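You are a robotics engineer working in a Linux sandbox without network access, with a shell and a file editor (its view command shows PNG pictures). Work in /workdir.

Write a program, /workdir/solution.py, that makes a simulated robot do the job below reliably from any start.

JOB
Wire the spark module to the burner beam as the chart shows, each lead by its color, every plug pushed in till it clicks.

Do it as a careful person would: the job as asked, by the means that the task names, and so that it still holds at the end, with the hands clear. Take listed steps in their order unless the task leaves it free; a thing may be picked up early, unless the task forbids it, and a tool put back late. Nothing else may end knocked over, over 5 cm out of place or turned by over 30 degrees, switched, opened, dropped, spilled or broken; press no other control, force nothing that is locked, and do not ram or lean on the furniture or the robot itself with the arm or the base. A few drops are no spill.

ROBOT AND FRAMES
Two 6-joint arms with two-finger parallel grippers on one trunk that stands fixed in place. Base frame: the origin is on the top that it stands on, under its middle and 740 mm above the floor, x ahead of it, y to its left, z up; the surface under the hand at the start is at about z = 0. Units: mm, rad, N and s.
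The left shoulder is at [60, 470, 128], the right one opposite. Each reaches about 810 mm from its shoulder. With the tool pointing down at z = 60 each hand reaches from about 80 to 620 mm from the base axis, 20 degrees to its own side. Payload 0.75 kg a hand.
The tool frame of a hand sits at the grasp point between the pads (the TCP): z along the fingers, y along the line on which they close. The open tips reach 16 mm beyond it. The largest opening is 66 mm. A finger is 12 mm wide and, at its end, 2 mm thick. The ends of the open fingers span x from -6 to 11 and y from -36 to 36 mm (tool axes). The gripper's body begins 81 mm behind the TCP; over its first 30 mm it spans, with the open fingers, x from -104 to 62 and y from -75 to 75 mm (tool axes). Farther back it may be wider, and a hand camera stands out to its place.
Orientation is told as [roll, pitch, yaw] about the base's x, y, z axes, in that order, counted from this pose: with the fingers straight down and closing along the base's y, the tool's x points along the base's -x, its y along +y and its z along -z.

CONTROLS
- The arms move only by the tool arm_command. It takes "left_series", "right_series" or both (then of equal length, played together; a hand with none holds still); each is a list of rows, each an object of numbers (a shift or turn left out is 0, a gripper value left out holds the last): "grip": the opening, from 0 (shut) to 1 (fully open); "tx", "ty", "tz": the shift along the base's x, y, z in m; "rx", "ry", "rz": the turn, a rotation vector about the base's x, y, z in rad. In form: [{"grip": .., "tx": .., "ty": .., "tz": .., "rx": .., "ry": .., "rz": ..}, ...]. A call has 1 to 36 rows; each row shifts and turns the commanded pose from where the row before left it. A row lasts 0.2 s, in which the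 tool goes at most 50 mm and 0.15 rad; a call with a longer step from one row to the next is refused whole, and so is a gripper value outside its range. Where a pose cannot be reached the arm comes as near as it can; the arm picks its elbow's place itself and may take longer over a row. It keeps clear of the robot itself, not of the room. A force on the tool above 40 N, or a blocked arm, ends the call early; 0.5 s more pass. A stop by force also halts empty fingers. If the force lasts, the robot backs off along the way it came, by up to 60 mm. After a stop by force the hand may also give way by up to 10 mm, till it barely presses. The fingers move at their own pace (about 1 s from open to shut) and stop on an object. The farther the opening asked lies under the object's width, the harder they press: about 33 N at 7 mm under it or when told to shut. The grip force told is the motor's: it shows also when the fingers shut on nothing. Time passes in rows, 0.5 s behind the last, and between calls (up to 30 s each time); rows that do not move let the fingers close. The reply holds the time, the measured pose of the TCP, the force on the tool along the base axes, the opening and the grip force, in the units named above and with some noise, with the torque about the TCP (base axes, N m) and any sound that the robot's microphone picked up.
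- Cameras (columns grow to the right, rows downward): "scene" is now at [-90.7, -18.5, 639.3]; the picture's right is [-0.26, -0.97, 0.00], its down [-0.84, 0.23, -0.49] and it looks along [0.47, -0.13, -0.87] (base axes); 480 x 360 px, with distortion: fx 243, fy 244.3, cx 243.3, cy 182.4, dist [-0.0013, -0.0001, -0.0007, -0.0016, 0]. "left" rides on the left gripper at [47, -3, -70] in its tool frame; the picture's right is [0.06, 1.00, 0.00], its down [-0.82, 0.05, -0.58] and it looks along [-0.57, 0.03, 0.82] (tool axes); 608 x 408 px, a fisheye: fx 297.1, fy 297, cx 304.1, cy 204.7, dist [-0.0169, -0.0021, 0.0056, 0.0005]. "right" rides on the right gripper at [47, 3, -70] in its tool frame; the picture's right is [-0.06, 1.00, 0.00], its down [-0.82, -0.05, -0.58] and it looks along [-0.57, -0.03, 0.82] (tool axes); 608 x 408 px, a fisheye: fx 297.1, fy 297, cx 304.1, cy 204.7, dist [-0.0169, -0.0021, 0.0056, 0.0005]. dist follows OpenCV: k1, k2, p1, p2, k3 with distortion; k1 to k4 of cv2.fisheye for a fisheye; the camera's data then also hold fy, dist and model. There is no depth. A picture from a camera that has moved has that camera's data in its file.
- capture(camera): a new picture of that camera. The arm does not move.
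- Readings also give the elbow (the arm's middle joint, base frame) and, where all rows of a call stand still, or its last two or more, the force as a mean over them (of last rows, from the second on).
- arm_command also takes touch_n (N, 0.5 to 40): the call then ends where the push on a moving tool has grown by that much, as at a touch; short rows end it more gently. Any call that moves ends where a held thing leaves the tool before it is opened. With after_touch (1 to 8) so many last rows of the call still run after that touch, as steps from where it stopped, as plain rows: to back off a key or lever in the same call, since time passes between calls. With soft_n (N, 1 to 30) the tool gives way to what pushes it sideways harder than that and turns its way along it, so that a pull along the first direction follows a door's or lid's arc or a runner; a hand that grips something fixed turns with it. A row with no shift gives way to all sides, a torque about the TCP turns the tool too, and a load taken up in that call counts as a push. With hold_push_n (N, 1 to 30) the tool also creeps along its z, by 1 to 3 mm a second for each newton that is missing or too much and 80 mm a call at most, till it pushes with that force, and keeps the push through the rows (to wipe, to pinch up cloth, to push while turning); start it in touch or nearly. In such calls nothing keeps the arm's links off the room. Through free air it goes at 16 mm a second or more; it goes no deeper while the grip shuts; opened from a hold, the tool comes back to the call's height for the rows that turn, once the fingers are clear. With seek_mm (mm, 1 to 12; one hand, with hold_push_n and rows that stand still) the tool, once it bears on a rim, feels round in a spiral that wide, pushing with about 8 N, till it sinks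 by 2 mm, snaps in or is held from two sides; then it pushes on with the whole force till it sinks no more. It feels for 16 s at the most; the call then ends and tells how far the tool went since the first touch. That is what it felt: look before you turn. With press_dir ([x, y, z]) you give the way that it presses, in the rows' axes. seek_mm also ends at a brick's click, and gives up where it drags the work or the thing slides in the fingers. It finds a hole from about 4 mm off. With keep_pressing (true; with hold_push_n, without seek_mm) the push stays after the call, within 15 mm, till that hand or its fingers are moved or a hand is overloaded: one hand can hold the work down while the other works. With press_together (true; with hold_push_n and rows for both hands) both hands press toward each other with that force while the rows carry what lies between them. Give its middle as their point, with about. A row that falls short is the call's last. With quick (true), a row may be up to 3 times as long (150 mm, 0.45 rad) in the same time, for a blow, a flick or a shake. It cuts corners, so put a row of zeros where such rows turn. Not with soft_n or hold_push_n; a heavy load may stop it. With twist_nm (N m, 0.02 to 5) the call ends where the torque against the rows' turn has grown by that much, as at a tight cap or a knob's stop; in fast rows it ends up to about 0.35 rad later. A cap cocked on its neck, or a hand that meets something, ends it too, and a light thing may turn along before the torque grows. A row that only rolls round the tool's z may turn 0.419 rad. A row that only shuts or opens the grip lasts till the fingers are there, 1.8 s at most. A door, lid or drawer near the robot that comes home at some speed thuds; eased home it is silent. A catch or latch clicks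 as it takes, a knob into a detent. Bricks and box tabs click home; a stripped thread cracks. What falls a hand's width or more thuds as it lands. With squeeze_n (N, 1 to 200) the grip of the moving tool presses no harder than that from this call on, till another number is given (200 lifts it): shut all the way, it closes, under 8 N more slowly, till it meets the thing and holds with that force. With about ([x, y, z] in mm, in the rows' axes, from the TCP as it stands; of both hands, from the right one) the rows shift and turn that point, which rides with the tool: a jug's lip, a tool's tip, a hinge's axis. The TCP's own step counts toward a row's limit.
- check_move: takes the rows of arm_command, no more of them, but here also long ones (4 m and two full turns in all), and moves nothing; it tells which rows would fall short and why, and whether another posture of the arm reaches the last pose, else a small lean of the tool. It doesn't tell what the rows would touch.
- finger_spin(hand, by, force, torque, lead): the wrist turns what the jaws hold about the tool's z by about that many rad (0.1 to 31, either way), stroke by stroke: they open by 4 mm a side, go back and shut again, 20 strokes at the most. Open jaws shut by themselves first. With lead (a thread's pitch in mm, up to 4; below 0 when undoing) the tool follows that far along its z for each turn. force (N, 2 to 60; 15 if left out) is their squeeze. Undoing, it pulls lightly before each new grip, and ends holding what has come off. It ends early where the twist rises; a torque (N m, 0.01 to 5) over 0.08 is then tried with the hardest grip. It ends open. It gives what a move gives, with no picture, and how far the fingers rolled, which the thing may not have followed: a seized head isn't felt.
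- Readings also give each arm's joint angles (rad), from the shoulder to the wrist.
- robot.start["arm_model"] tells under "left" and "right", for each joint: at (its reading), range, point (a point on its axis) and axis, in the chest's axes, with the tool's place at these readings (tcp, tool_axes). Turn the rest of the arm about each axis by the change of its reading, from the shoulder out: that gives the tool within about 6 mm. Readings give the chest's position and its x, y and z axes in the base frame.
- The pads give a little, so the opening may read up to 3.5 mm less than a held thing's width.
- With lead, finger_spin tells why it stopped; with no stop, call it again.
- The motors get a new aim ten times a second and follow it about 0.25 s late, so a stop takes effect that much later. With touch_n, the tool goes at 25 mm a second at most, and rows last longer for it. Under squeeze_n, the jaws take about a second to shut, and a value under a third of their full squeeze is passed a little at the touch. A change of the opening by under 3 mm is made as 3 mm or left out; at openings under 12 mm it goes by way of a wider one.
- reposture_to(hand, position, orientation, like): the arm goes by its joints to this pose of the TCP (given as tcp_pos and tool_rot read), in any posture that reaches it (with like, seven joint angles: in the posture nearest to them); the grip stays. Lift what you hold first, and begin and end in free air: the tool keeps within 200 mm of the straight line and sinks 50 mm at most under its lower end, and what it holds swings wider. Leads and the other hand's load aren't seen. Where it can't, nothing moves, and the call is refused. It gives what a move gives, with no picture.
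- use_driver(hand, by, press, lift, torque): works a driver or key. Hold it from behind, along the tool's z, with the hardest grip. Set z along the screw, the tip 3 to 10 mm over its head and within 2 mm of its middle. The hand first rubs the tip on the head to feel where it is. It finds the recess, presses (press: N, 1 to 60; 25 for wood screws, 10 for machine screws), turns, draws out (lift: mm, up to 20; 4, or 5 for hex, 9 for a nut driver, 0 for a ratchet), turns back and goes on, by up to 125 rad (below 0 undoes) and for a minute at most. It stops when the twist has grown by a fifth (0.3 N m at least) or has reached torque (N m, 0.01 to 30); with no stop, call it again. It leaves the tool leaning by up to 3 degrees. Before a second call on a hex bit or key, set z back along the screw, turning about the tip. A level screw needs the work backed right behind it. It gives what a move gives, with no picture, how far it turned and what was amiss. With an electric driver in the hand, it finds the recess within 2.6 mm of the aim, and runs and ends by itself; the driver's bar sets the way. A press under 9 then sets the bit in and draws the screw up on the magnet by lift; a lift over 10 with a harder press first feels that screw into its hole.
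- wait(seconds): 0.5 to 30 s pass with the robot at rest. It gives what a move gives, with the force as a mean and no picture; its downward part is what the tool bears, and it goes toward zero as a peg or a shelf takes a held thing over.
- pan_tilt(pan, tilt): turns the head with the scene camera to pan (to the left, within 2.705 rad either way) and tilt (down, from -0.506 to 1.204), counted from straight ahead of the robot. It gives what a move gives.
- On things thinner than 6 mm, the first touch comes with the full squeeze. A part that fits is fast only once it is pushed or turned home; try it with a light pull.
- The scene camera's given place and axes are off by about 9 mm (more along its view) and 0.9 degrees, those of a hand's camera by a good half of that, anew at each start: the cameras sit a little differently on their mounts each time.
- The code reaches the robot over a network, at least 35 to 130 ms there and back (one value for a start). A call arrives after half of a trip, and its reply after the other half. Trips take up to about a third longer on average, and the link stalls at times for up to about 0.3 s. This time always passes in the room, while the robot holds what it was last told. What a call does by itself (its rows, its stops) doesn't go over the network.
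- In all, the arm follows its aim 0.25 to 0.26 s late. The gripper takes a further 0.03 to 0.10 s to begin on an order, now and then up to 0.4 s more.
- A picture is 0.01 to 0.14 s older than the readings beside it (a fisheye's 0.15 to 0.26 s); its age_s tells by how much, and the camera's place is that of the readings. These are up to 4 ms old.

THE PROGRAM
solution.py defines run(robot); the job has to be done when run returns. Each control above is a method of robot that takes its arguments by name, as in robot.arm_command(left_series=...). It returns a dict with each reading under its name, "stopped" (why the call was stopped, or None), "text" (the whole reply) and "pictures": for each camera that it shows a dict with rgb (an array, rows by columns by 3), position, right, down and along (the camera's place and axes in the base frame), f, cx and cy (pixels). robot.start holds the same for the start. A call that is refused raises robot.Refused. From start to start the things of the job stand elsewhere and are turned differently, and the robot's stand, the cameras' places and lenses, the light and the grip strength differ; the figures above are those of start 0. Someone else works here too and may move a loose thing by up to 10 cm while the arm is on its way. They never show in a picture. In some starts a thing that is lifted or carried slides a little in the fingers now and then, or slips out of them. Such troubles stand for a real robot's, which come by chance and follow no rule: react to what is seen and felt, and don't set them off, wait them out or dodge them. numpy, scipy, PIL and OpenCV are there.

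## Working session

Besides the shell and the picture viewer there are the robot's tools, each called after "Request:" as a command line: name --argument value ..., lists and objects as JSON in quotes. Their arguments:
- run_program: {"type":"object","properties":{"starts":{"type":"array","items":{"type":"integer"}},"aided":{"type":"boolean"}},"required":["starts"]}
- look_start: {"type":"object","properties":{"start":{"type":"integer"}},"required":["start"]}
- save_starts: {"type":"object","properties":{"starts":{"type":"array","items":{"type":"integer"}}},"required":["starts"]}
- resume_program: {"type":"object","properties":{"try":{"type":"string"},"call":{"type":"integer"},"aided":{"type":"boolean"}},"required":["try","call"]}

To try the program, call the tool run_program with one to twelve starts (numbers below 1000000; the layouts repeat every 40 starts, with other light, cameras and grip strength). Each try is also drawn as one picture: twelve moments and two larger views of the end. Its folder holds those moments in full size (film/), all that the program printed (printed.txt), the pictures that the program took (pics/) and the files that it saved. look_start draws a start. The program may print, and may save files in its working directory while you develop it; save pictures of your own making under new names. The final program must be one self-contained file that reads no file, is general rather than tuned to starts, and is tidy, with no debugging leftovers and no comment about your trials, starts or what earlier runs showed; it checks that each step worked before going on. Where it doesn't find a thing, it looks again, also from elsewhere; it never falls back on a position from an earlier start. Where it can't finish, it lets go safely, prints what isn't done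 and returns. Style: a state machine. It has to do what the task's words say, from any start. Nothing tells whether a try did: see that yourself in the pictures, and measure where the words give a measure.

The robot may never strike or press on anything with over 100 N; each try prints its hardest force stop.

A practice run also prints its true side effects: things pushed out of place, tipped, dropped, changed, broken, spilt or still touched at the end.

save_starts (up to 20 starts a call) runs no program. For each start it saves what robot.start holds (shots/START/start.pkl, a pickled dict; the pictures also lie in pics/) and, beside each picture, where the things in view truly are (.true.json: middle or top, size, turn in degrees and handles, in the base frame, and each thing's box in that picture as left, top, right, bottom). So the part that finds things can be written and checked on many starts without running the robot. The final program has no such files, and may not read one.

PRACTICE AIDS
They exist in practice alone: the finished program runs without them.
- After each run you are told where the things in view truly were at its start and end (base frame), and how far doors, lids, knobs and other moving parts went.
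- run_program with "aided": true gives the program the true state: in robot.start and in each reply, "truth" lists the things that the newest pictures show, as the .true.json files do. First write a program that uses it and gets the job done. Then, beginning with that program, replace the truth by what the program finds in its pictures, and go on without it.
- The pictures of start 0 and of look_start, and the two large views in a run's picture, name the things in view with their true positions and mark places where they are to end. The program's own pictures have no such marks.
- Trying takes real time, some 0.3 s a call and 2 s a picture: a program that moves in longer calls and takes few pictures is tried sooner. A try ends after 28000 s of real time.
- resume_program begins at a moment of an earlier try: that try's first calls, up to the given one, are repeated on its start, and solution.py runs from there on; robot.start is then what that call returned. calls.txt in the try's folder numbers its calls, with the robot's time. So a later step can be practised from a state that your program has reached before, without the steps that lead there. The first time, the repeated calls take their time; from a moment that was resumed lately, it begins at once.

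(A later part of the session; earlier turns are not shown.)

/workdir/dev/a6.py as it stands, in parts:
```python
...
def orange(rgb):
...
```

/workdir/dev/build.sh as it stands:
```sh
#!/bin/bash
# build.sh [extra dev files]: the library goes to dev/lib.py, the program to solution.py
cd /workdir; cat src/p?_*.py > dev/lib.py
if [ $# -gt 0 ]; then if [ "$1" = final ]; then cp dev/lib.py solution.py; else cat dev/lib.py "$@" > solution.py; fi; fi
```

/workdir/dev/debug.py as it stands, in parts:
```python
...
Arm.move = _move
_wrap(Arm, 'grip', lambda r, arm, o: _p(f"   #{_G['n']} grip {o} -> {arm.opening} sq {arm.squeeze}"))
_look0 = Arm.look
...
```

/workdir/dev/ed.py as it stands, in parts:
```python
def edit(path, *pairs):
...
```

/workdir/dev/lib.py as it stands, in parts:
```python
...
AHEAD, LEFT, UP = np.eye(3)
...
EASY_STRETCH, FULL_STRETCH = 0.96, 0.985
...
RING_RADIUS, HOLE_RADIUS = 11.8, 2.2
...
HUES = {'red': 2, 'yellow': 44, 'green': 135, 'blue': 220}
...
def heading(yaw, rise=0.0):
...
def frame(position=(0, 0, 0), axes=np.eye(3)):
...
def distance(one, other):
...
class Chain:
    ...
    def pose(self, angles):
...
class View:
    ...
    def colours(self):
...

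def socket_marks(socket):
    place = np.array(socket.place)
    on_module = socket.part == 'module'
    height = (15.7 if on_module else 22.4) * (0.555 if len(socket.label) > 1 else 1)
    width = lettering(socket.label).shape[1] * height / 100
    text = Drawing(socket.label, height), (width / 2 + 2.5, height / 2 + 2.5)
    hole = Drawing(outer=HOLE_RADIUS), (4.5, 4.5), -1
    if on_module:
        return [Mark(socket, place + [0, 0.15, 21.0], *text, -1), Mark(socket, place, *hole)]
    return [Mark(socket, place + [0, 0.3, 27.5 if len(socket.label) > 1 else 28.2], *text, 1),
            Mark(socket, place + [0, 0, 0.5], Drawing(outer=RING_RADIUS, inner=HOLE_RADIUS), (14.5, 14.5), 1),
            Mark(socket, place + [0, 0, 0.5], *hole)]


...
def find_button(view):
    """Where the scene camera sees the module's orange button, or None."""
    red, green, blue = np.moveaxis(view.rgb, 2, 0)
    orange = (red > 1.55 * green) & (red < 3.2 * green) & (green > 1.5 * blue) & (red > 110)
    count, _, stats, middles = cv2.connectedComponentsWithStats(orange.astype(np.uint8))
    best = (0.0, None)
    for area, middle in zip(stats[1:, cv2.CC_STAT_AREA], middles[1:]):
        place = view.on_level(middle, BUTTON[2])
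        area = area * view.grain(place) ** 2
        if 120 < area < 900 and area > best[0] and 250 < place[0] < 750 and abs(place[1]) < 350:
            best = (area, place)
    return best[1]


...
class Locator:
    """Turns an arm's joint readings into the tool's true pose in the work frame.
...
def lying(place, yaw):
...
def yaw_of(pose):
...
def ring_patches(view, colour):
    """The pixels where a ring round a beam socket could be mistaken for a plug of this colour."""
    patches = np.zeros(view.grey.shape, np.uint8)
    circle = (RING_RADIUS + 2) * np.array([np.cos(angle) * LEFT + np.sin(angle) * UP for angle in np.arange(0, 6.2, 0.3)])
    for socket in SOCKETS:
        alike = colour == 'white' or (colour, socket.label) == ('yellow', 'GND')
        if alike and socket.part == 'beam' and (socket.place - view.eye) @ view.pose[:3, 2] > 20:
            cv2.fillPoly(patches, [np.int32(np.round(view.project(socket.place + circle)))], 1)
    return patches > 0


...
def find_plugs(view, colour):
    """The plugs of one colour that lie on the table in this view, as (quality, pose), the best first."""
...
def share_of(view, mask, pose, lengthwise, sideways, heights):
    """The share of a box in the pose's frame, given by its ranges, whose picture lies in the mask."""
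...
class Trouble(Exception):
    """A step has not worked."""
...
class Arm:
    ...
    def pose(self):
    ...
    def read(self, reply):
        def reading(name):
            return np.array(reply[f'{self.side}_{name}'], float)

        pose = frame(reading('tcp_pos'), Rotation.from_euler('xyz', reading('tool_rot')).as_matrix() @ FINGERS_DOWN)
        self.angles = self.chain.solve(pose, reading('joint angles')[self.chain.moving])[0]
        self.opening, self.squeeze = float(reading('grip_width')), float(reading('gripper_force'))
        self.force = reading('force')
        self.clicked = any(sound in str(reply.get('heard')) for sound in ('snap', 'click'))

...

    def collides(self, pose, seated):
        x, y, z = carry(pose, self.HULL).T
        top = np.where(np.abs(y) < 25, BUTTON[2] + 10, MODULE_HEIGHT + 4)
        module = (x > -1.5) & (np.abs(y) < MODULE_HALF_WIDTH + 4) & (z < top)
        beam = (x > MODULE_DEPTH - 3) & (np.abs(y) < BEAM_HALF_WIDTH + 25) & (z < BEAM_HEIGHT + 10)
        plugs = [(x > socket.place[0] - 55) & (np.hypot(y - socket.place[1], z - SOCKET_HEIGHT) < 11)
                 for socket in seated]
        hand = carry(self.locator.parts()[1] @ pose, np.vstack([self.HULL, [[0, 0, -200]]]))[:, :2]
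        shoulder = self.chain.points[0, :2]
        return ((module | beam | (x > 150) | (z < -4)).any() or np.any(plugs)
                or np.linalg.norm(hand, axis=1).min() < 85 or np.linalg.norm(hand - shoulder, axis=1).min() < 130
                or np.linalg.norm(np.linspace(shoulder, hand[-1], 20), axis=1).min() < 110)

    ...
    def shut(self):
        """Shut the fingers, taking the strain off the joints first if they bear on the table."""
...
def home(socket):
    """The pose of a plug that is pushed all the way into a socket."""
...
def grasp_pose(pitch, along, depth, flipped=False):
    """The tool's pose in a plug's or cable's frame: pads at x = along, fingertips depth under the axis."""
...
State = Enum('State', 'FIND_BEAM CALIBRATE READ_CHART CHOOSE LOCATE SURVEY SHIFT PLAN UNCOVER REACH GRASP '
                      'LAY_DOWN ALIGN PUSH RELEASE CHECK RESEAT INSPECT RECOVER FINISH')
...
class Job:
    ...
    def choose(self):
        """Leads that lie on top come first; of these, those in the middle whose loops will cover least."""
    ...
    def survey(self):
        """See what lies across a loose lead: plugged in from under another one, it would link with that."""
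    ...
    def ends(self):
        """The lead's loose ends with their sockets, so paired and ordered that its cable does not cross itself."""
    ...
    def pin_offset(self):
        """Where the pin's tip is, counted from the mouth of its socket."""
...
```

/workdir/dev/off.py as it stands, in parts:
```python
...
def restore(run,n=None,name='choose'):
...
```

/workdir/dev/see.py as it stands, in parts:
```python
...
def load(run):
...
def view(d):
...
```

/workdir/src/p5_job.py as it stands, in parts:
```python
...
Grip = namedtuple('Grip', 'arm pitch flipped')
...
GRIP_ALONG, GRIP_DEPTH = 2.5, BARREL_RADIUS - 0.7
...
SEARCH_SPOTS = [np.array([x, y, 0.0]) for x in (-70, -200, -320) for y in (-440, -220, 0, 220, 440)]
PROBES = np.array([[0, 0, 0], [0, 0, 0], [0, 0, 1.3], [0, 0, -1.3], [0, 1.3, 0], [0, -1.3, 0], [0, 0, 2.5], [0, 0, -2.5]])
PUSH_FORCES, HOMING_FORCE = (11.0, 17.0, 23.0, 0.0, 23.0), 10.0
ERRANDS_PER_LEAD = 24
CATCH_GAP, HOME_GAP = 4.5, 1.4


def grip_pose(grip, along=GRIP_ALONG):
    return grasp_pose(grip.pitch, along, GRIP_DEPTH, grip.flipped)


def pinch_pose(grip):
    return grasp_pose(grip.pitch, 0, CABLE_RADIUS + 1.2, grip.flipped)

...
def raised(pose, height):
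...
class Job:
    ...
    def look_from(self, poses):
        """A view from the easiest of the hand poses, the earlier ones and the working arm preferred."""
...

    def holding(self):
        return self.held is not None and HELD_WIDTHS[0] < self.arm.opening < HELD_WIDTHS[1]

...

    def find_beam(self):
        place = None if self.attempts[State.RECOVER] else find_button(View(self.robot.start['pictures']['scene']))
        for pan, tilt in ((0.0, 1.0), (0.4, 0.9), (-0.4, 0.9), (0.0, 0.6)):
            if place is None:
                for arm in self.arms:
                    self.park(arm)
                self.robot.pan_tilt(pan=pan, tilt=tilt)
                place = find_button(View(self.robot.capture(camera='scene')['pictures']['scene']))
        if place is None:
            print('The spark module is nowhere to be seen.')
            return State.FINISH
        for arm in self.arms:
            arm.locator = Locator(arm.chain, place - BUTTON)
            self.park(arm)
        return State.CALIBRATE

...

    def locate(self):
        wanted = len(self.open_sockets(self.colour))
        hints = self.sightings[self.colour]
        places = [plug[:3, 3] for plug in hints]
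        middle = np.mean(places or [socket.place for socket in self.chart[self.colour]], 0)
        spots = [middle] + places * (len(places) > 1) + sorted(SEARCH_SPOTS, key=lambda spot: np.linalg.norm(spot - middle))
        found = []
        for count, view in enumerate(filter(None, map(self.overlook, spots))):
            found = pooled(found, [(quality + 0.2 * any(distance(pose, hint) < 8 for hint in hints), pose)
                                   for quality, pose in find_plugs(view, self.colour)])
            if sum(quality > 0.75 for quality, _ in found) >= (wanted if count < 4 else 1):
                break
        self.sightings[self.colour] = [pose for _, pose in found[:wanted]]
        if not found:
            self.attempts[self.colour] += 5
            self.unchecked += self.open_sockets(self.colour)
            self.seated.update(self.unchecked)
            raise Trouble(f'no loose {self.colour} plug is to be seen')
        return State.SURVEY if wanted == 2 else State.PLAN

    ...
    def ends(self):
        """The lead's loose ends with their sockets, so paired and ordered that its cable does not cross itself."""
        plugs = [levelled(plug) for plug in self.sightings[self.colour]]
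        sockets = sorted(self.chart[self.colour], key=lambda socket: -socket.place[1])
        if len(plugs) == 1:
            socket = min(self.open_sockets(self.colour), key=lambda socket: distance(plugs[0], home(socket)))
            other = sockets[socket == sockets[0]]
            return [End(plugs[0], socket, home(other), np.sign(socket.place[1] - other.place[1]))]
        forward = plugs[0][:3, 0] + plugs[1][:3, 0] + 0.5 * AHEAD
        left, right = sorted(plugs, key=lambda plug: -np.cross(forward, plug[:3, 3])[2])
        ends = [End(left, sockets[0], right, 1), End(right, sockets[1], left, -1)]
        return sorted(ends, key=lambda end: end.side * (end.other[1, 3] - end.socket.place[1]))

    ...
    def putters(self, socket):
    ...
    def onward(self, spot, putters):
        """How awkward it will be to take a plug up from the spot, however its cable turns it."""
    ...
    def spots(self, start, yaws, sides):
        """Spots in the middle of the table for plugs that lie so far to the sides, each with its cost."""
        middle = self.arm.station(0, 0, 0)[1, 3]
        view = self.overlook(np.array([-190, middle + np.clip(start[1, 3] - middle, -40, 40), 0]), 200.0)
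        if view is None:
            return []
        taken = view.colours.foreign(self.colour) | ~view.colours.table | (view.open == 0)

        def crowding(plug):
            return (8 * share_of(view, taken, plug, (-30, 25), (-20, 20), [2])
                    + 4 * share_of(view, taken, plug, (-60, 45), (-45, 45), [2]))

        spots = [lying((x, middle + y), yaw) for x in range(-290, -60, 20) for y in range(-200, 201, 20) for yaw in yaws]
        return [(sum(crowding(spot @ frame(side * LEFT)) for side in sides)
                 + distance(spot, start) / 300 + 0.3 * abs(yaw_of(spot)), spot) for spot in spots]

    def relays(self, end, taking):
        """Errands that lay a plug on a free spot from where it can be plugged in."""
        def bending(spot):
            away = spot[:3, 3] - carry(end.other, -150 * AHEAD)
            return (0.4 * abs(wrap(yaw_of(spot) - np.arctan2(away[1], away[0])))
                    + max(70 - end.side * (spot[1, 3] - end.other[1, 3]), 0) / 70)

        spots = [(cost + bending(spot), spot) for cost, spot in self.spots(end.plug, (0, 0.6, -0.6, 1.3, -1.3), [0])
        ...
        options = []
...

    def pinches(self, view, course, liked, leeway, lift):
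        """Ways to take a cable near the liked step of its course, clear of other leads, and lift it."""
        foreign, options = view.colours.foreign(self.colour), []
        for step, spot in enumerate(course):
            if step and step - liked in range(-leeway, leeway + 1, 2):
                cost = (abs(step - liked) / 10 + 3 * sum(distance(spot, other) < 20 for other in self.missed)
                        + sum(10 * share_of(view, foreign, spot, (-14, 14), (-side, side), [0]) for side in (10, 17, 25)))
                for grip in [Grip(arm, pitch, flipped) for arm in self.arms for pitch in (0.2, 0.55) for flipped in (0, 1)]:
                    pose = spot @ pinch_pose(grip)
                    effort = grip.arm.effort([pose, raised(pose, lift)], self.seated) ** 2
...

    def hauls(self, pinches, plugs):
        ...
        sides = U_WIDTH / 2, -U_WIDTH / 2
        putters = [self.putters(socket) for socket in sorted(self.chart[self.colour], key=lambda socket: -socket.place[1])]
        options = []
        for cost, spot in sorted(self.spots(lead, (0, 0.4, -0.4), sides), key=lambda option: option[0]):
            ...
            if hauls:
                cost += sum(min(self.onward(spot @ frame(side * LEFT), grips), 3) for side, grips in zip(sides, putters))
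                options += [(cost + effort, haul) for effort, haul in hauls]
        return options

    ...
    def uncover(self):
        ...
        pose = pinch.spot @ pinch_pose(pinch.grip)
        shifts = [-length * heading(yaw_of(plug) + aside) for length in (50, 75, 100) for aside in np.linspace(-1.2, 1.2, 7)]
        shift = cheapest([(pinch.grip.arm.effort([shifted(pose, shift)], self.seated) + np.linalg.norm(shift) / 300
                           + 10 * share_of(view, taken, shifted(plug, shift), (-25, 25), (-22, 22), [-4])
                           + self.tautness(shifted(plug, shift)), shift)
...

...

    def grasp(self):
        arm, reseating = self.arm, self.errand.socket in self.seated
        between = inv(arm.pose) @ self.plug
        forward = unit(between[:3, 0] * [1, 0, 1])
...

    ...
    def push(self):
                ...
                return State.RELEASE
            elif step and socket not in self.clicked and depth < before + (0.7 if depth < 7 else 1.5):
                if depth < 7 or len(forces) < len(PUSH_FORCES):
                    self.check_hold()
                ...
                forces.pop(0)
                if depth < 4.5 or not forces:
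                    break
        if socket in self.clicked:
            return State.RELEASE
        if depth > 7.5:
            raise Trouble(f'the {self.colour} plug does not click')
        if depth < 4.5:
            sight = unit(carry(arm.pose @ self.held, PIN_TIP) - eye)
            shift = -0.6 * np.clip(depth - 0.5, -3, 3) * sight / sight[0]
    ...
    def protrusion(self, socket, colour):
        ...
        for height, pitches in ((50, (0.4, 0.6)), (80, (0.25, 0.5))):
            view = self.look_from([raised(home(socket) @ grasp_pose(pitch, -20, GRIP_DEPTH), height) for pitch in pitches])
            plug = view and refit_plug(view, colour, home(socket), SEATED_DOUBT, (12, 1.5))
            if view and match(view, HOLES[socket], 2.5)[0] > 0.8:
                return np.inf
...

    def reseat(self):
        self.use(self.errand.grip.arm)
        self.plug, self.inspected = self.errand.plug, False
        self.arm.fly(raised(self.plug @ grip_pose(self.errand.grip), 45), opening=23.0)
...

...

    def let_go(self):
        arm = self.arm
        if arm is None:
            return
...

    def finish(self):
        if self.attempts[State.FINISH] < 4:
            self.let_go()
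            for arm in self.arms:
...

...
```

View /workdir/v/a.png

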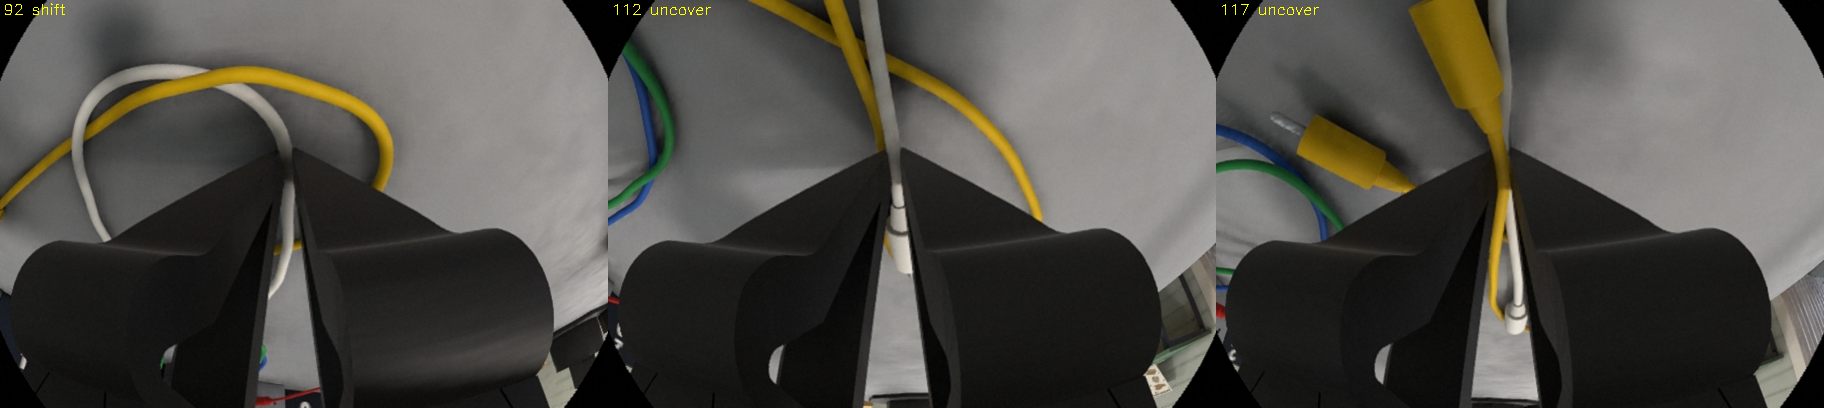

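```bash
cd /workdir/dev && cat > h4.py <<'E'
from see import *
import os,re
rows=[]
for f in sorted(glob.glob('/workdir/runs/02[012]_start*')):
    r=os.path.basename(f);r=f"{int(r[:3])}_{r.split('start')[1]}"
    for k,d in load(r).items():
        if d['state'] not in('shift','uncover') or d['opening']>5 or not d['file']: continue
        v=view(d);tool=v.pose@inv(v.mount)
        out=[]
        for box in (((-10,25),(-7,7)),((-10,25),(-3,3)),((8,20),(-2.5,2.5)),((-14,-4),(-2.5,2.5))):
            s={c:share_of(v,v.colours.mask[c],tool,*box,[13]) for c in HUES};c=max(s,key=s.get);out.append(f'{c[0]}{s[c]:.2f}')
        print(r,k,d['colour'],d['opening'],*out)
E
python3 h4.py | sort -k3,3 | awk '{printf "%s | ", $0; if (NR%2==0) print ""}'
```

```text
20_12 57 blue 2.1 b0.20 b0.31 b0.62 b0.06 | 20_18 41 blue 2.2 b0.14 b0.18 b0.50 r0.00 | 
21_13 41 blue 3.2 b0.22 b0.44 b0.64 b0.45 | 21_14 58 blue 2.5 b0.18 b0.24 b0.57 r0.00 | 
21_15 89 blue 3.0 b0.22 b0.39 b0.57 b0.71 | 21_16 69 blue 2.3 b0.17 b0.25 b0.48 b0.16 | 
21_19 57 blue 2.1 b0.14 b0.21 b0.54 r0.00 | 21_22 64 blue 1.7 b0.15 b0.23 b0.57 r0.00 | 
21_23 121 blue 2.9 b0.24 b0.41 b0.60 b0.39 | 21_24 58 blue 2.9 b0.22 b0.41 b0.66 b0.50 | 
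21_25 84 blue 2.0 b0.17 b0.27 b0.63 r0.00 | 22_122 41 blue 2.1 b0.14 b0.21 b0.47 b0.01 | 
22_163 65 blue 2.7 b0.21 b0.37 b0.41 b0.34 | 22_286 59 blue 2.2 b0.13 b0.21 b0.53 r0.00 | 
22_368 60 blue 2.6 b0.21 b0.36 b0.64 b0.49 | 22_40 70 blue 2.1 b0.12 b0.18 b0.49 r0.00 | 
22_409 56 blue 2.3 b0.12 b0.15 b0.38 r0.00 | 22_450 68 blue 2.1 b0.17 b0.31 b0.63 b0.04 | 
22_491 48 blue 1.9 b0.11 b0.24 b0.46 b0.08 | 22_491 62 blue 2.2 b0.20 b0.46 b0.74 b0.62 | 
22_491 67 blue 1.6 b0.18 b0.43 b0.77 b0.57 | 22_491 72 blue 2.2 b0.20 b0.49 b0.75 b0.72 | 
22_81 42 blue 2.3 b0.19 b0.31 b0.72 b0.01 | 20_12 116 green 2.3 g0.13 g0.20 g0.38 g0.08 | 
20_12 121 green 2.3 g0.11 g0.15 g0.31 g0.09 | 20_18 65 green 2.2 g0.12 g0.17 g0.41 r0.00 | 
21_13 63 green 2.4 g0.14 g0.21 g0.46 r0.00 | 21_15 67 green 3.0 g0.10 g0.15 g0.39 r0.00 | 
21_16 122 green 2.8 g0.18 g0.25 g0.56 g0.28 | 21_17 116 green 2.6 g0.09 g0.14 g0.30 r0.00 | 
21_19 104 green 1.9 g0.13 g0.18 g0.49 r0.00 | 21_20 56 green 2.8 g0.15 g0.28 g0.62 g0.18 | 
21_21 46 green 2.3 g0.13 g0.21 g0.49 g0.02 | 21_22 109 green 1.7 g0.13 g0.21 g0.50 g0.01 | 
21_23 85 green 1.9 g0.15 g0.25 g0.48 g0.12 | 21_23 91 green 2.9 g0.21 g0.49 g0.69 g0.44 | 
21_24 104 green 2.1 g0.13 g0.21 g0.51 g0.01 | 21_25 60 green 2.2 g0.12 g0.21 g0.47 g0.01 | 
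22_122 67 green 2.4 g0.17 g0.28 g0.59 g0.14 | 22_163 88 green 3.0 g0.20 g0.35 g0.62 g0.57 | 
22_204 67 green 2.4 g0.18 g0.29 g0.57 g0.10 | 22_245 104 green 2.8 g0.18 g0.40 g0.69 g0.49 | 
22_286 104 green 2.0 g0.15 g0.23 g0.54 g0.02 | 22_327 113 green 3.0 g0.20 g0.33 g0.53 g0.47 | 
22_368 82 green 2.9 g0.21 g0.40 g0.63 g0.62 | 22_40 115 green 2.8 g0.20 g0.33 g0.62 g0.49 | 
22_409 101 green 2.3 g0.11 g0.18 g0.36 g0.02 | 22_450 121 green 1.8 g0.24 g0.57 g0.78 g0.60 | 
22_450 126 green 2.1 g0.22 g0.52 g0.75 g0.53 | 22_450 131 green 1.8 g0.19 g0.41 g0.80 g0.28 | 
22_450 90 green 1.8 g0.15 g0.23 g0.57 g0.02 | 22_450 96 green 2.1 g0.19 g0.44 g0.76 g0.42 | 
22_491 130 green 2.2 g0.12 g0.16 g0.40 r0.00 | 22_81 73 green 3.1 g0.17 g0.30 g0.56 g0.57 | 
21_15 22 red 3.0 r0.25 r0.45 r0.57 r0.40 | 21_20 84 red 3.1 r0.21 r0.37 r0.56 r0.70 | 
21_21 101 red 2.8 r0.15 r0.37 r0.68 r0.36 | 21_22 42 red 1.7 r0.14 r0.21 r0.49 r0.00 | 
22_204 43 red 2.4 r0.12 r0.18 r0.43 r0.00 | 22_327 58 red 3.0 r0.25 r0.48 r0.62 r0.47 | 
22_450 45 red 2.4 r0.15 r0.22 r0.49 r0.00 | 20_18 111 white 2.8 r0.00 r0.00 r0.00 r0.00 | 
20_18 116 white 2.8 r0.00 r0.00 r0.00 r0.00 | 20_18 121 white 2.8 r0.00 r0.00 r0.00 r0.00 | 
20_18 126 white 2.8 r0.00 r0.00 r0.00 r0.00 | 21_13 121 white 3.2 r0.00 r0.00 r0.00 r0.00 | 
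21_17 92 white 2.9 r0.00 r0.00 r0.00 r0.00 | 21_20 106 white 3.1 r0.00 r0.00 r0.00 r0.00 | 
21_20 111 white 3.1 r0.00 r0.00 r0.00 r0.00 | 21_21 68 white 2.3 r0.00 r0.00 r0.00 r0.00 | 
21_21 83 white 2.3 r0.00 r0.00 r0.00 r0.00 | 22_122 128 white 2.8 r0.00 r0.00 r0.00 r0.00 | 
22_163 43 white 2.4 r0.00 r0.00 r0.00 r0.00 | 22_204 112 white 2.7 y0.09 y0.02 r0.00 r0.00 | 
22_204 117 white 3.3 y0.37 y0.65 y0.65 y0.63 | 22_204 92 white 2.7 y0.02 r0.00 r0.00 r0.00 | 
22_204 98 white 2.4 r0.00 r0.00 r0.00 r0.00 | 22_40 41 white 2.1 r0.00 r0.00 r0.00 r0.00 | 
22_40 46 white 2.8 r0.00 r0.00 r0.00 r0.00 | 22_491 24 white 2.8 r0.00 r0.00 r0.00 r0.00 | 
22_81 118 white 3.1 r0.00 r0.00 r0.00 r0.00 | 20_12 81 yellow 1.8 y0.14 y0.21 y0.49 r0.00 | 
20_12 86 yellow 2.8 y0.24 y0.43 y0.64 y0.54 | 20_18 89 yellow 2.2 y0.27 y0.45 y0.61 y0.41 | 
21_13 86 yellow 2.8 y0.21 y0.34 y0.64 y0.34 | 21_13 93 yellow 2.8 y0.24 y0.56 y0.75 y0.78 | 
21_14 86 yellow 2.2 y0.15 y0.23 y0.46 r0.00 | 21_15 112 yellow 2.7 y0.14 y0.22 y0.42 r0.00 | 
21_17 57 yellow 2.9 y0.21 y0.37 y0.51 y0.60 | 21_17 78 yellow 1.9 y0.30 y0.60 y0.89 y0.78 | 
21_19 81 yellow 2.3 y0.16 y0.24 y0.42 r0.00 | 21_20 28 yellow 3.1 y0.23 y0.40 y0.60 y0.50 | 
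21_20 43 yellow 2.2 y0.30 y0.56 y0.60 y0.82 | 21_21 124 yellow 2.3 y0.16 y0.26 y0.49 r0.00 | 
21_22 87 yellow 2.9 y0.22 y0.39 y0.54 y0.58 | 21_23 60 yellow 2.4 y0.15 y0.25 y0.44 r0.00 | 
21_24 81 yellow 2.9 y0.24 y0.43 y0.53 y0.42 | 21_25 107 yellow 3.1 y0.24 y0.42 y0.54 y0.53 | 
22_122 94 yellow 2.8 y0.24 y0.54 y0.75 y0.43 | 22_163 111 yellow 1.9 y0.14 y0.21 y0.45 r0.00 | 
22_204 130 yellow 2.4 y0.14 y0.20 y0.47 r0.00 | 22_245 82 yellow 2.8 y0.19 y0.36 y0.53 y0.50 | 
22_286 82 yellow 2.0 y0.15 y0.21 y0.47 r0.00 | 22_368 104 yellow 2.6 y0.22 y0.40 y0.60 y0.63 | 
22_40 93 yellow 3.1 y0.23 y0.45 y0.63 y0.51 | 22_409 78 yellow 2.7 y0.15 y0.23 y0.39 r0.00 | 
22_450 146 yellow 2.8 y0.27 y0.49 y0.68 y0.60 | 22_491 108 yellow 1.9 y0.12 y0.17 y0.40 r0.00 | 
22_81 105 yellow 2.3 y0.32 y0.75 y0.87 y0.88 | 
```

```bash
cd /workdir/dev && cp -r ../src src_022 && cat ed.py && python3 - <<'E'
from ed import edit
edit('p3',
("""    shares = {colour: share_of(view, view.colours.mask[colour], tool, (-10, 25), (-7, 7), [13]) for colour in HUES}
    return max(shares, key=shares.get) if max(shares.values()) > 0.01 else 'white'
""","""    shares = {colour: share_of(view, view.colours.mask[colour], tool, (8, 20), (-2.5, 2.5), [13]) for colour in HUES}
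    return max(shares, key=shares.get) if max(shares.values()) > 0.1 else 'white'
"""))
edit('p4',
("        if self.force[2] > 13:\n","        if self.bears_down():\n"),
("    def shut(self):\n","    def bears_down(self):\n        return self.force[2] > 11\n\n    def shut(self):\n"),
("if they bear on the table.\"\"\"\n        if self.bears_down():","if they bear on the table.\"\"\"\n        if self.bears_down():"),
("        self.locator = Locator(self.chain, 480 * AHEAD)\n","        self.locator = Locator(self.chain, OUT_OF_REACH)\n"),
)
edit('p0',("EASY_STRETCH, FULL_STRETCH = 0.96, 0.985\n","EASY_STRETCH, FULL_STRETCH = 0.96, 0.985\nOUT_OF_REACH = 1000 * AHEAD\n"))
edit('p5',
("            if height < 4 and arm.force[2] > 11:\n","            if height < 4 and arm.bears_down():\n"),
("""            self.plug = self.plug if plug is None else plug
""","""            if plug is None and height == 6:
                raise Trouble(f'the fingers have pushed the {self.colour} plug aside')
            self.plug = self.plug if plug is None else plug
"""),
("""                if socket in self.clicked:
                    return State.RELEASE
                if not arm.clicked:
                    raise
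""","""                if socket in self.clicked or (self.pin_offset()[0] > 4.5 and not arm.clicked):
                    return State.RELEASE
                if not arm.clicked:
                    raise
"""))
E
cd .. && dev/build.sh && awk 'length>120{print FILENAME": "FNR": "length}' src/p*.py; python3 - <<'E'
import ast,collections,re
s=open('/workdir/dev/lib.py').read();t=ast.parse(s)
defs=set()
for n in ast.walk(t):
    if isinstance(n,(ast.FunctionDef,ast.ClassDef)): defs.add(n.name)
    elif isinstance(n,ast.Name) and isinstance(n.ctx,ast.Store): defs.add(n.id)
    elif isinstance(n,ast.Attribute) and isinstance(n.ctx,ast.Store): defs.add(n.attr)
    elif isinstance(n,ast.alias): defs.add(n.asname or n.name)
used=collections.Counter()
for n in ast.walk(t):
    if isinstance(n,ast.Name) and isinstance(n.ctx,ast.Load): used[n.id]+=1
    elif isinstance(n,ast.Attribute) and isinstance(n.ctx,ast.Load): used[n.attr]+=1
print(sorted(d for d in defs if not used[d]))
for f in ast.walk(t):
    if isinstance(f,ast.FunctionDef):
        st={n.id for n in ast.walk(f) if isinstance(n,ast.Name) and isinstance(n.ctx,ast.Store)}|{a.arg for a in f.args.args}
        ld={n.id for n in ast.walk(f) if isinstance(n,ast.Name) and isinstance(n.ctx,ast.Load)}
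        u=st-ld-{'_','self'}
        if u: print(f.name,u)
E
```

```text
def edit(path, *pairs):
    path='/workdir/src/'+[f for f in __import__('os').listdir('/workdir/src') if f.startswith(path)][0]
    s=open(path).read()
    for a,b in pairs:
        assert s.count(a)==1,(path,a,s.count(a))
        s=s.replace(a,b)
    open(path,'w').write(s)
def between(path,a,b,new):
    path='/workdir/src/'+[f for f in __import__('os').listdir('/workdir/src') if f.startswith(path)][0]
    s=open(path).read();i=s.index(a);j=s.index(b,i);open(path,'w').write(s[:i]+new+s[j:])
src/p3_leads.py: 23: 122
src/p5_job.py: 18: 122
src/p5_job.py: 227: 124
src/p5_job.py: 324: 121
src/p5_job.py: 352: 122
src/p5_job.py: 353: 124
src/p5_job.py: 366: 123
src/p5_job.py: 379: 121
src/p5_job.py: 428: 125
src/p5_job.py: 656: 123
['_', '__init__', 'align', 'calibrate', 'check', 'choose', 'find_beam', 'finish', 'inspect', 'lay_down', 'locate', 'plan', 'recover', 'release', 'reseat', 'squeeze', 'survey', 'uncover']
find_button {'count'}
```

```bash
cd /workdir/dev && python3 - <<'E'
from ed import edit
edit('p2',("    count, _, stats, middles = cv2.connectedComponentsWithStats(orange.astype(np.uint8))\n","    stats, middles = cv2.connectedComponentsWithStats(orange.astype(np.uint8))[2:]\n"),
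("def socket_marks(socket):\n","def socket_marks(socket):\n    \"\"\"What the cameras know a socket by: its label, on the beam also its ring, and last its hole.\"\"\"\n"))
edit('p3',
("""    circle = (RING_RADIUS + 2) * np.array([np.cos(angle) * LEFT + np.sin(angle) * UP for angle in np.arange(0, 6.2, 0.3)])
""","""    angles = np.arange(0, 6.2, 0.3)[:, None]
    circle = (RING_RADIUS + 2) * (np.cos(angles) * LEFT + np.sin(angles) * UP)
"""))
edit('p4',
("""        self.opening, self.squeeze = float(reading('grip_width')), float(reading('gripper_force'))
        self.force = reading('force')
""","""        self.opening, self.force = float(reading('grip_width')), reading('force')
"""),
("    def collides(self, pose, seated):\n","    def collides(self, pose, seated):\n        \"\"\"Whether the hand would meet the table, the work, a seated plug or the robot itself.\"\"\"\n"))
edit('p5',
("""PROBES = np.array([[0, 0, 0], [0, 0, 0], [0, 0, 1.3], [0, 0, -1.3], [0, 1.3, 0], [0, -1.3, 0], [0, 0, 2.5], [0, 0, -2.5]])
PUSH_FORCES, HOMING_FORCE = (11.0, 17.0, 23.0, 0.0, 23.0), 10.0
ERRANDS_PER_LEAD = 24
CATCH_GAP, HOME_GAP = 4.5, 1.4
""","""ERRANDS_PER_LEAD = 24

# Where the pin is aimed at each attempt, and the forces that are tried in turn while it sticks.
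PROBES = np.array([0 * UP, 0 * UP, 1.3 * UP, -1.3 * UP, 1.3 * LEFT, -1.3 * LEFT, 2.5 * UP, -2.5 * UP])
PUSH_FORCES, HOMING_FORCE = (11.0, 17.0, 23.0, 0.0, 23.0), 10.0

# How deep a pin is once it has found its hole and once it meets the catch; how far a plug then stands out.
ENTRY_DEPTH, CATCH_DEPTH = 4.5, 7.0
CATCH_GAP, HOME_GAP = 4.5, 1.4
"""),
("""        spots = [middle] + places * (len(places) > 1) + sorted(SEARCH_SPOTS, key=lambda spot: np.linalg.norm(spot - middle))
""","""        spots = [middle] + places * (len(places) > 1)
        spots += sorted(SEARCH_SPOTS, key=lambda spot: np.linalg.norm(spot - middle))
"""),
("    def locate(self):\n","    def locate(self):\n        \"\"\"Find the lead's loose plugs: first where they were last seen, then all over the table.\"\"\"\n"),
("""        spots = [lying((x, middle + y), yaw) for x in range(-290, -60, 20) for y in range(-200, 201, 20) for yaw in yaws]
""","""        spots = [lying((x, middle + y), yaw)
                 for x in range(-290, -60, 20) for y in range(-200, 201, 20) for yaw in yaws]
"""),
("""        foreign, options = view.colours.foreign(self.colour), []
        for step, spot in enumerate(course):
            if step and step - liked in range(-leeway, leeway + 1, 2):
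                cost = (abs(step - liked) / 10 + 3 * sum(distance(spot, other) < 20 for other in self.missed)
                        + sum(10 * share_of(view, foreign, spot, (-14, 14), (-side, side), [0]) for side in (10, 17, 25)))
                for grip in [Grip(arm, pitch, flipped) for arm in self.arms for pitch in (0.2, 0.55) for flipped in (0, 1)]:
""","""        grips = [Grip(arm, pitch, flipped) for arm in self.arms for pitch in (0.2, 0.55) for flipped in (False, True)]
        foreign, options = view.colours.foreign(self.colour), []
        for step, spot in enumerate(course):
            if step and step - liked in range(-leeway, leeway + 1, 2):
                crowding = sum(share_of(view, foreign, spot, (-14, 14), (-side, side), [0]) for side in (10, 17, 25))
                misses = sum(distance(spot, other) < 20 for other in self.missed)
                cost = abs(step - liked) / 10 + 3 * misses + 10 * crowding
                for grip in grips:
"""),
("""        putters = [self.putters(socket) for socket in sorted(self.chart[self.colour], key=lambda socket: -socket.place[1])]
""","""        putters = [self.putters(socket) for socket in self.sockets_from_left()]
"""),
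("""        sockets = sorted(self.chart[self.colour], key=lambda socket: -socket.place[1])
""","""        sockets = self.sockets_from_left()
"""),
("""    def holding(self):
""","""    def sockets_from_left(self):
        return sorted(self.chart[self.colour], key=lambda socket: -socket.place[1])

    def holding(self):
"""),
("""                cost += sum(min(self.onward(spot @ frame(side * LEFT), grips), 3) for side, grips in zip(sides, putters))
""","""                cost += sum(min(self.onward(spot @ frame(side * LEFT), grips), 3)
                            for side, grips in zip(sides, putters))
"""),
("""        shifts = [-length * heading(yaw_of(plug) + aside) for length in (50, 75, 100) for aside in np.linspace(-1.2, 1.2, 7)]
""","""        shifts = [-length * heading(yaw_of(plug) + aside)
                  for length in (50, 75, 100) for aside in np.linspace(-1.2, 1.2, 7)]
"""),
("""            view = self.look_from([raised(home(socket) @ grasp_pose(pitch, -20, GRIP_DEPTH), height) for pitch in pitches])
""","""            view = self.look_from([raised(home(socket) @ grasp_pose(pitch, -20, GRIP_DEPTH), height)
                                   for pitch in pitches])
"""),
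("self.pin_offset()[0] > 4.5 and not arm.clicked","self.pin_offset()[0] > ENTRY_DEPTH and not arm.clicked"),
("(0.7 if depth < 7 else 1.5):\n                if depth < 7 or","(0.7 if depth < CATCH_DEPTH else 1.5):\n                if depth < CATCH_DEPTH or"),
("                if depth < 4.5 or not forces:\n","                if depth < ENTRY_DEPTH or not forces:\n"),
("""        if depth > 7.5:
            raise Trouble(f'the {self.colour} plug does not click')
        if depth < 4.5:
""","""        if depth > CATCH_DEPTH + 0.5:
            raise Trouble(f'the {self.colour} plug does not click')
        return self.draw_back(depth, eye)

    def draw_back(self, depth, eye):
        \"\"\"Back off for the next attempt; a pin that has met the rim tells how far it is from the camera.\"\"\"
        arm = self.arm
        if depth < ENTRY_DEPTH:
"""),
("    def relays(self, end, taking):","    def relays(self, end, taking):"),
("    def grasp(self):\n","    def grasp(self):\n        \"\"\"Shut the fingers; their opening tells whether they hold the plug's barrel and nothing else.\"\"\"\n"),
("    def reseat(self):\n","    def reseat(self):\n        \"\"\"Take hold of a plug again that stands out of its socket.\"\"\"\n"),
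("    def find_beam(self):\n","    def find_beam(self):\n        \"\"\"Find the module roughly with the head's camera, turning the head if it is not in view.\"\"\"\n"),
("    def finish(self):\n","    def finish(self):\n        \"\"\"Take the hands clear and tell what is done and what is not.\"\"\"\n"),
("    def let_go(self):\n","    def let_go(self):\n        \"\"\"Put a held plug or cable down on the table, open the fingers and rise.\"\"\"\n"),
)
s=open('debug.py').read().replace(" sq {arm.squeeze}","");open('debug.py','w').write(s)
E
cd .. && dev/build.sh && awk 'length>120{print FILENAME": "FNR": "length}' src/p*.py; cat dev/off.py; sed -n '/def push/,/def release/p' src/p5_job.py
```

```text
"""offline restore of a job from a snapshot"""
from lib import *
import pickle as pk
from see import folder
class R:
    class Refused(Exception): pass
def restore(run,n=None,name='choose'):
    f=folder(run);st=pk.load(open(f+'/moves.pkl','rb'))[1];SS=pk.load(open(f+'/snaps.pkl','rb'))
    S=pk.loads(SS[(n,name) if n else sorted(SS)[0]]);r=R();r.start=dict(st,pictures={});job=Job(r)
    for a,d in zip(job.arms,S['arms']):
        vars(a.lag).update(d.pop('lagv'));vars(a.locator).update(d.pop('loc'));vars(a).update(d)
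    job.arm=job.arms[S['arm']=='right'];job.chart={c:tuple(Socket(*s) for s in p) for c,p in S['chart'].items()}
    job.seated={Socket(*s) for s in S['seated']};job.clicked=set(job.seated);job.sightings,job.colour,job.plug=S['sightings'],S['colour'],S['plug'];return job
    def push(self):
        """Push in short steps till the plug clicks and goes no deeper; push hard only with the pin in its hole."""
        arm, socket = self.arm, self.errand.socket
        forces, depth, eye = list(PUSH_FORCES), max(self.pin_offset()[0], -1), (arm.pose @ arm.locator.mount)[:3, 3]
        for step in range(20):
            try:
                arm.move(self.pin_at(depth + 2) if forces[0] else arm.pose, pace=3, push=forces[0])
            except Trouble:
                if socket in self.clicked or (self.pin_offset()[0] > ENTRY_DEPTH and not arm.clicked):
                    return State.RELEASE
                if not arm.clicked:
                    raise
            before, depth = depth, self.pin_offset()[0]
            if arm.clicked:
                self.clicked.add(socket)
                forces = [HOMING_FORCE]
            elif socket in self.clicked and depth < before + 1:
                return State.RELEASE
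            elif step and socket not in self.clicked and depth < before + (0.7 if depth < CATCH_DEPTH else 1.5):
                if depth < CATCH_DEPTH or len(forces) < len(PUSH_FORCES):
                    self.check_hold()
                    depth = self.pin_offset()[0]
                forces.pop(0)
                if depth < ENTRY_DEPTH or not forces:
                    break
        if socket in self.clicked:
            return State.RELEASE
        if depth > CATCH_DEPTH + 0.5:
            raise Trouble(f'the {self.colour} plug does not click')
        return self.draw_back(depth, eye)

    def draw_back(self, depth, eye):
        """Back off for the next attempt; a pin that has met the rim tells how far it is from the camera."""
        arm = self.arm
        if depth < ENTRY_DEPTH:
            sight = unit(carry(arm.pose @ self.held, PIN_TIP) - eye)
            shift = -0.6 * np.clip(depth - 0.5, -3, 3) * sight / sight[0]
            self.held = self.reference = shifted(self.held, arm.pose[:3, :3].T @ shift)
        arm.move(shifted(arm.pose, -(max(depth, 0) + 9) * AHEAD), pace=6)
        self.probe += 1
        if self.probe == len(PROBES):
            raise Trouble(f'the {self.colour} plug does not go in')
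        self.check_hold()
        return State.ALIGN

    def release(self):
```

```bash
cd /workdir/dev && python3 - <<'E'
from ed import edit
edit('p5',("            except (Trouble, self.robot.Refused) as trouble:\n","            except (Trouble, ValueError, self.robot.Refused) as trouble:\n"))
E
cd .. && dev/build.sh dev/debug.py && cd dev && python3 - <<'E'
from off import *
from see import load,view
job=restore('22_204');print(job.choose(),job.colour,job.sockets_from_left(),len(job.ends()))
L=load('22_204');d=[d for d in L.values() if d['state']=='survey'][1];v=view(d)
job.colour=d['colour'];job.overlook=lambda *a:v
job.sightings[job.colour]=[p for q,p in find_plugs(v,job.colour)][:2]
job.direct=lambda e:[]
print(job.survey(),job.haul and job.haul.target[:3,3]);print(PROBES)
E
```

```text
State.LOCATE red [Socket(part='beam', label='1', place=(32.0, 245.0, 32.0)), Socket(part='module', label='B', place=(0.0, 34.0, 32.0))] 2
State.CHOOSE None
[[ 0.   0.   0. ]
 [ 0.   0.   0. ]
 [ 0.   0.   1.3]
 [-0.  -0.  -1.3]
 [ 0.   1.3  0. ]
 [-0.  -1.3 -0. ]
 [ 0.   0.   2.5]
 [-0.  -0.  -2.5]]
```

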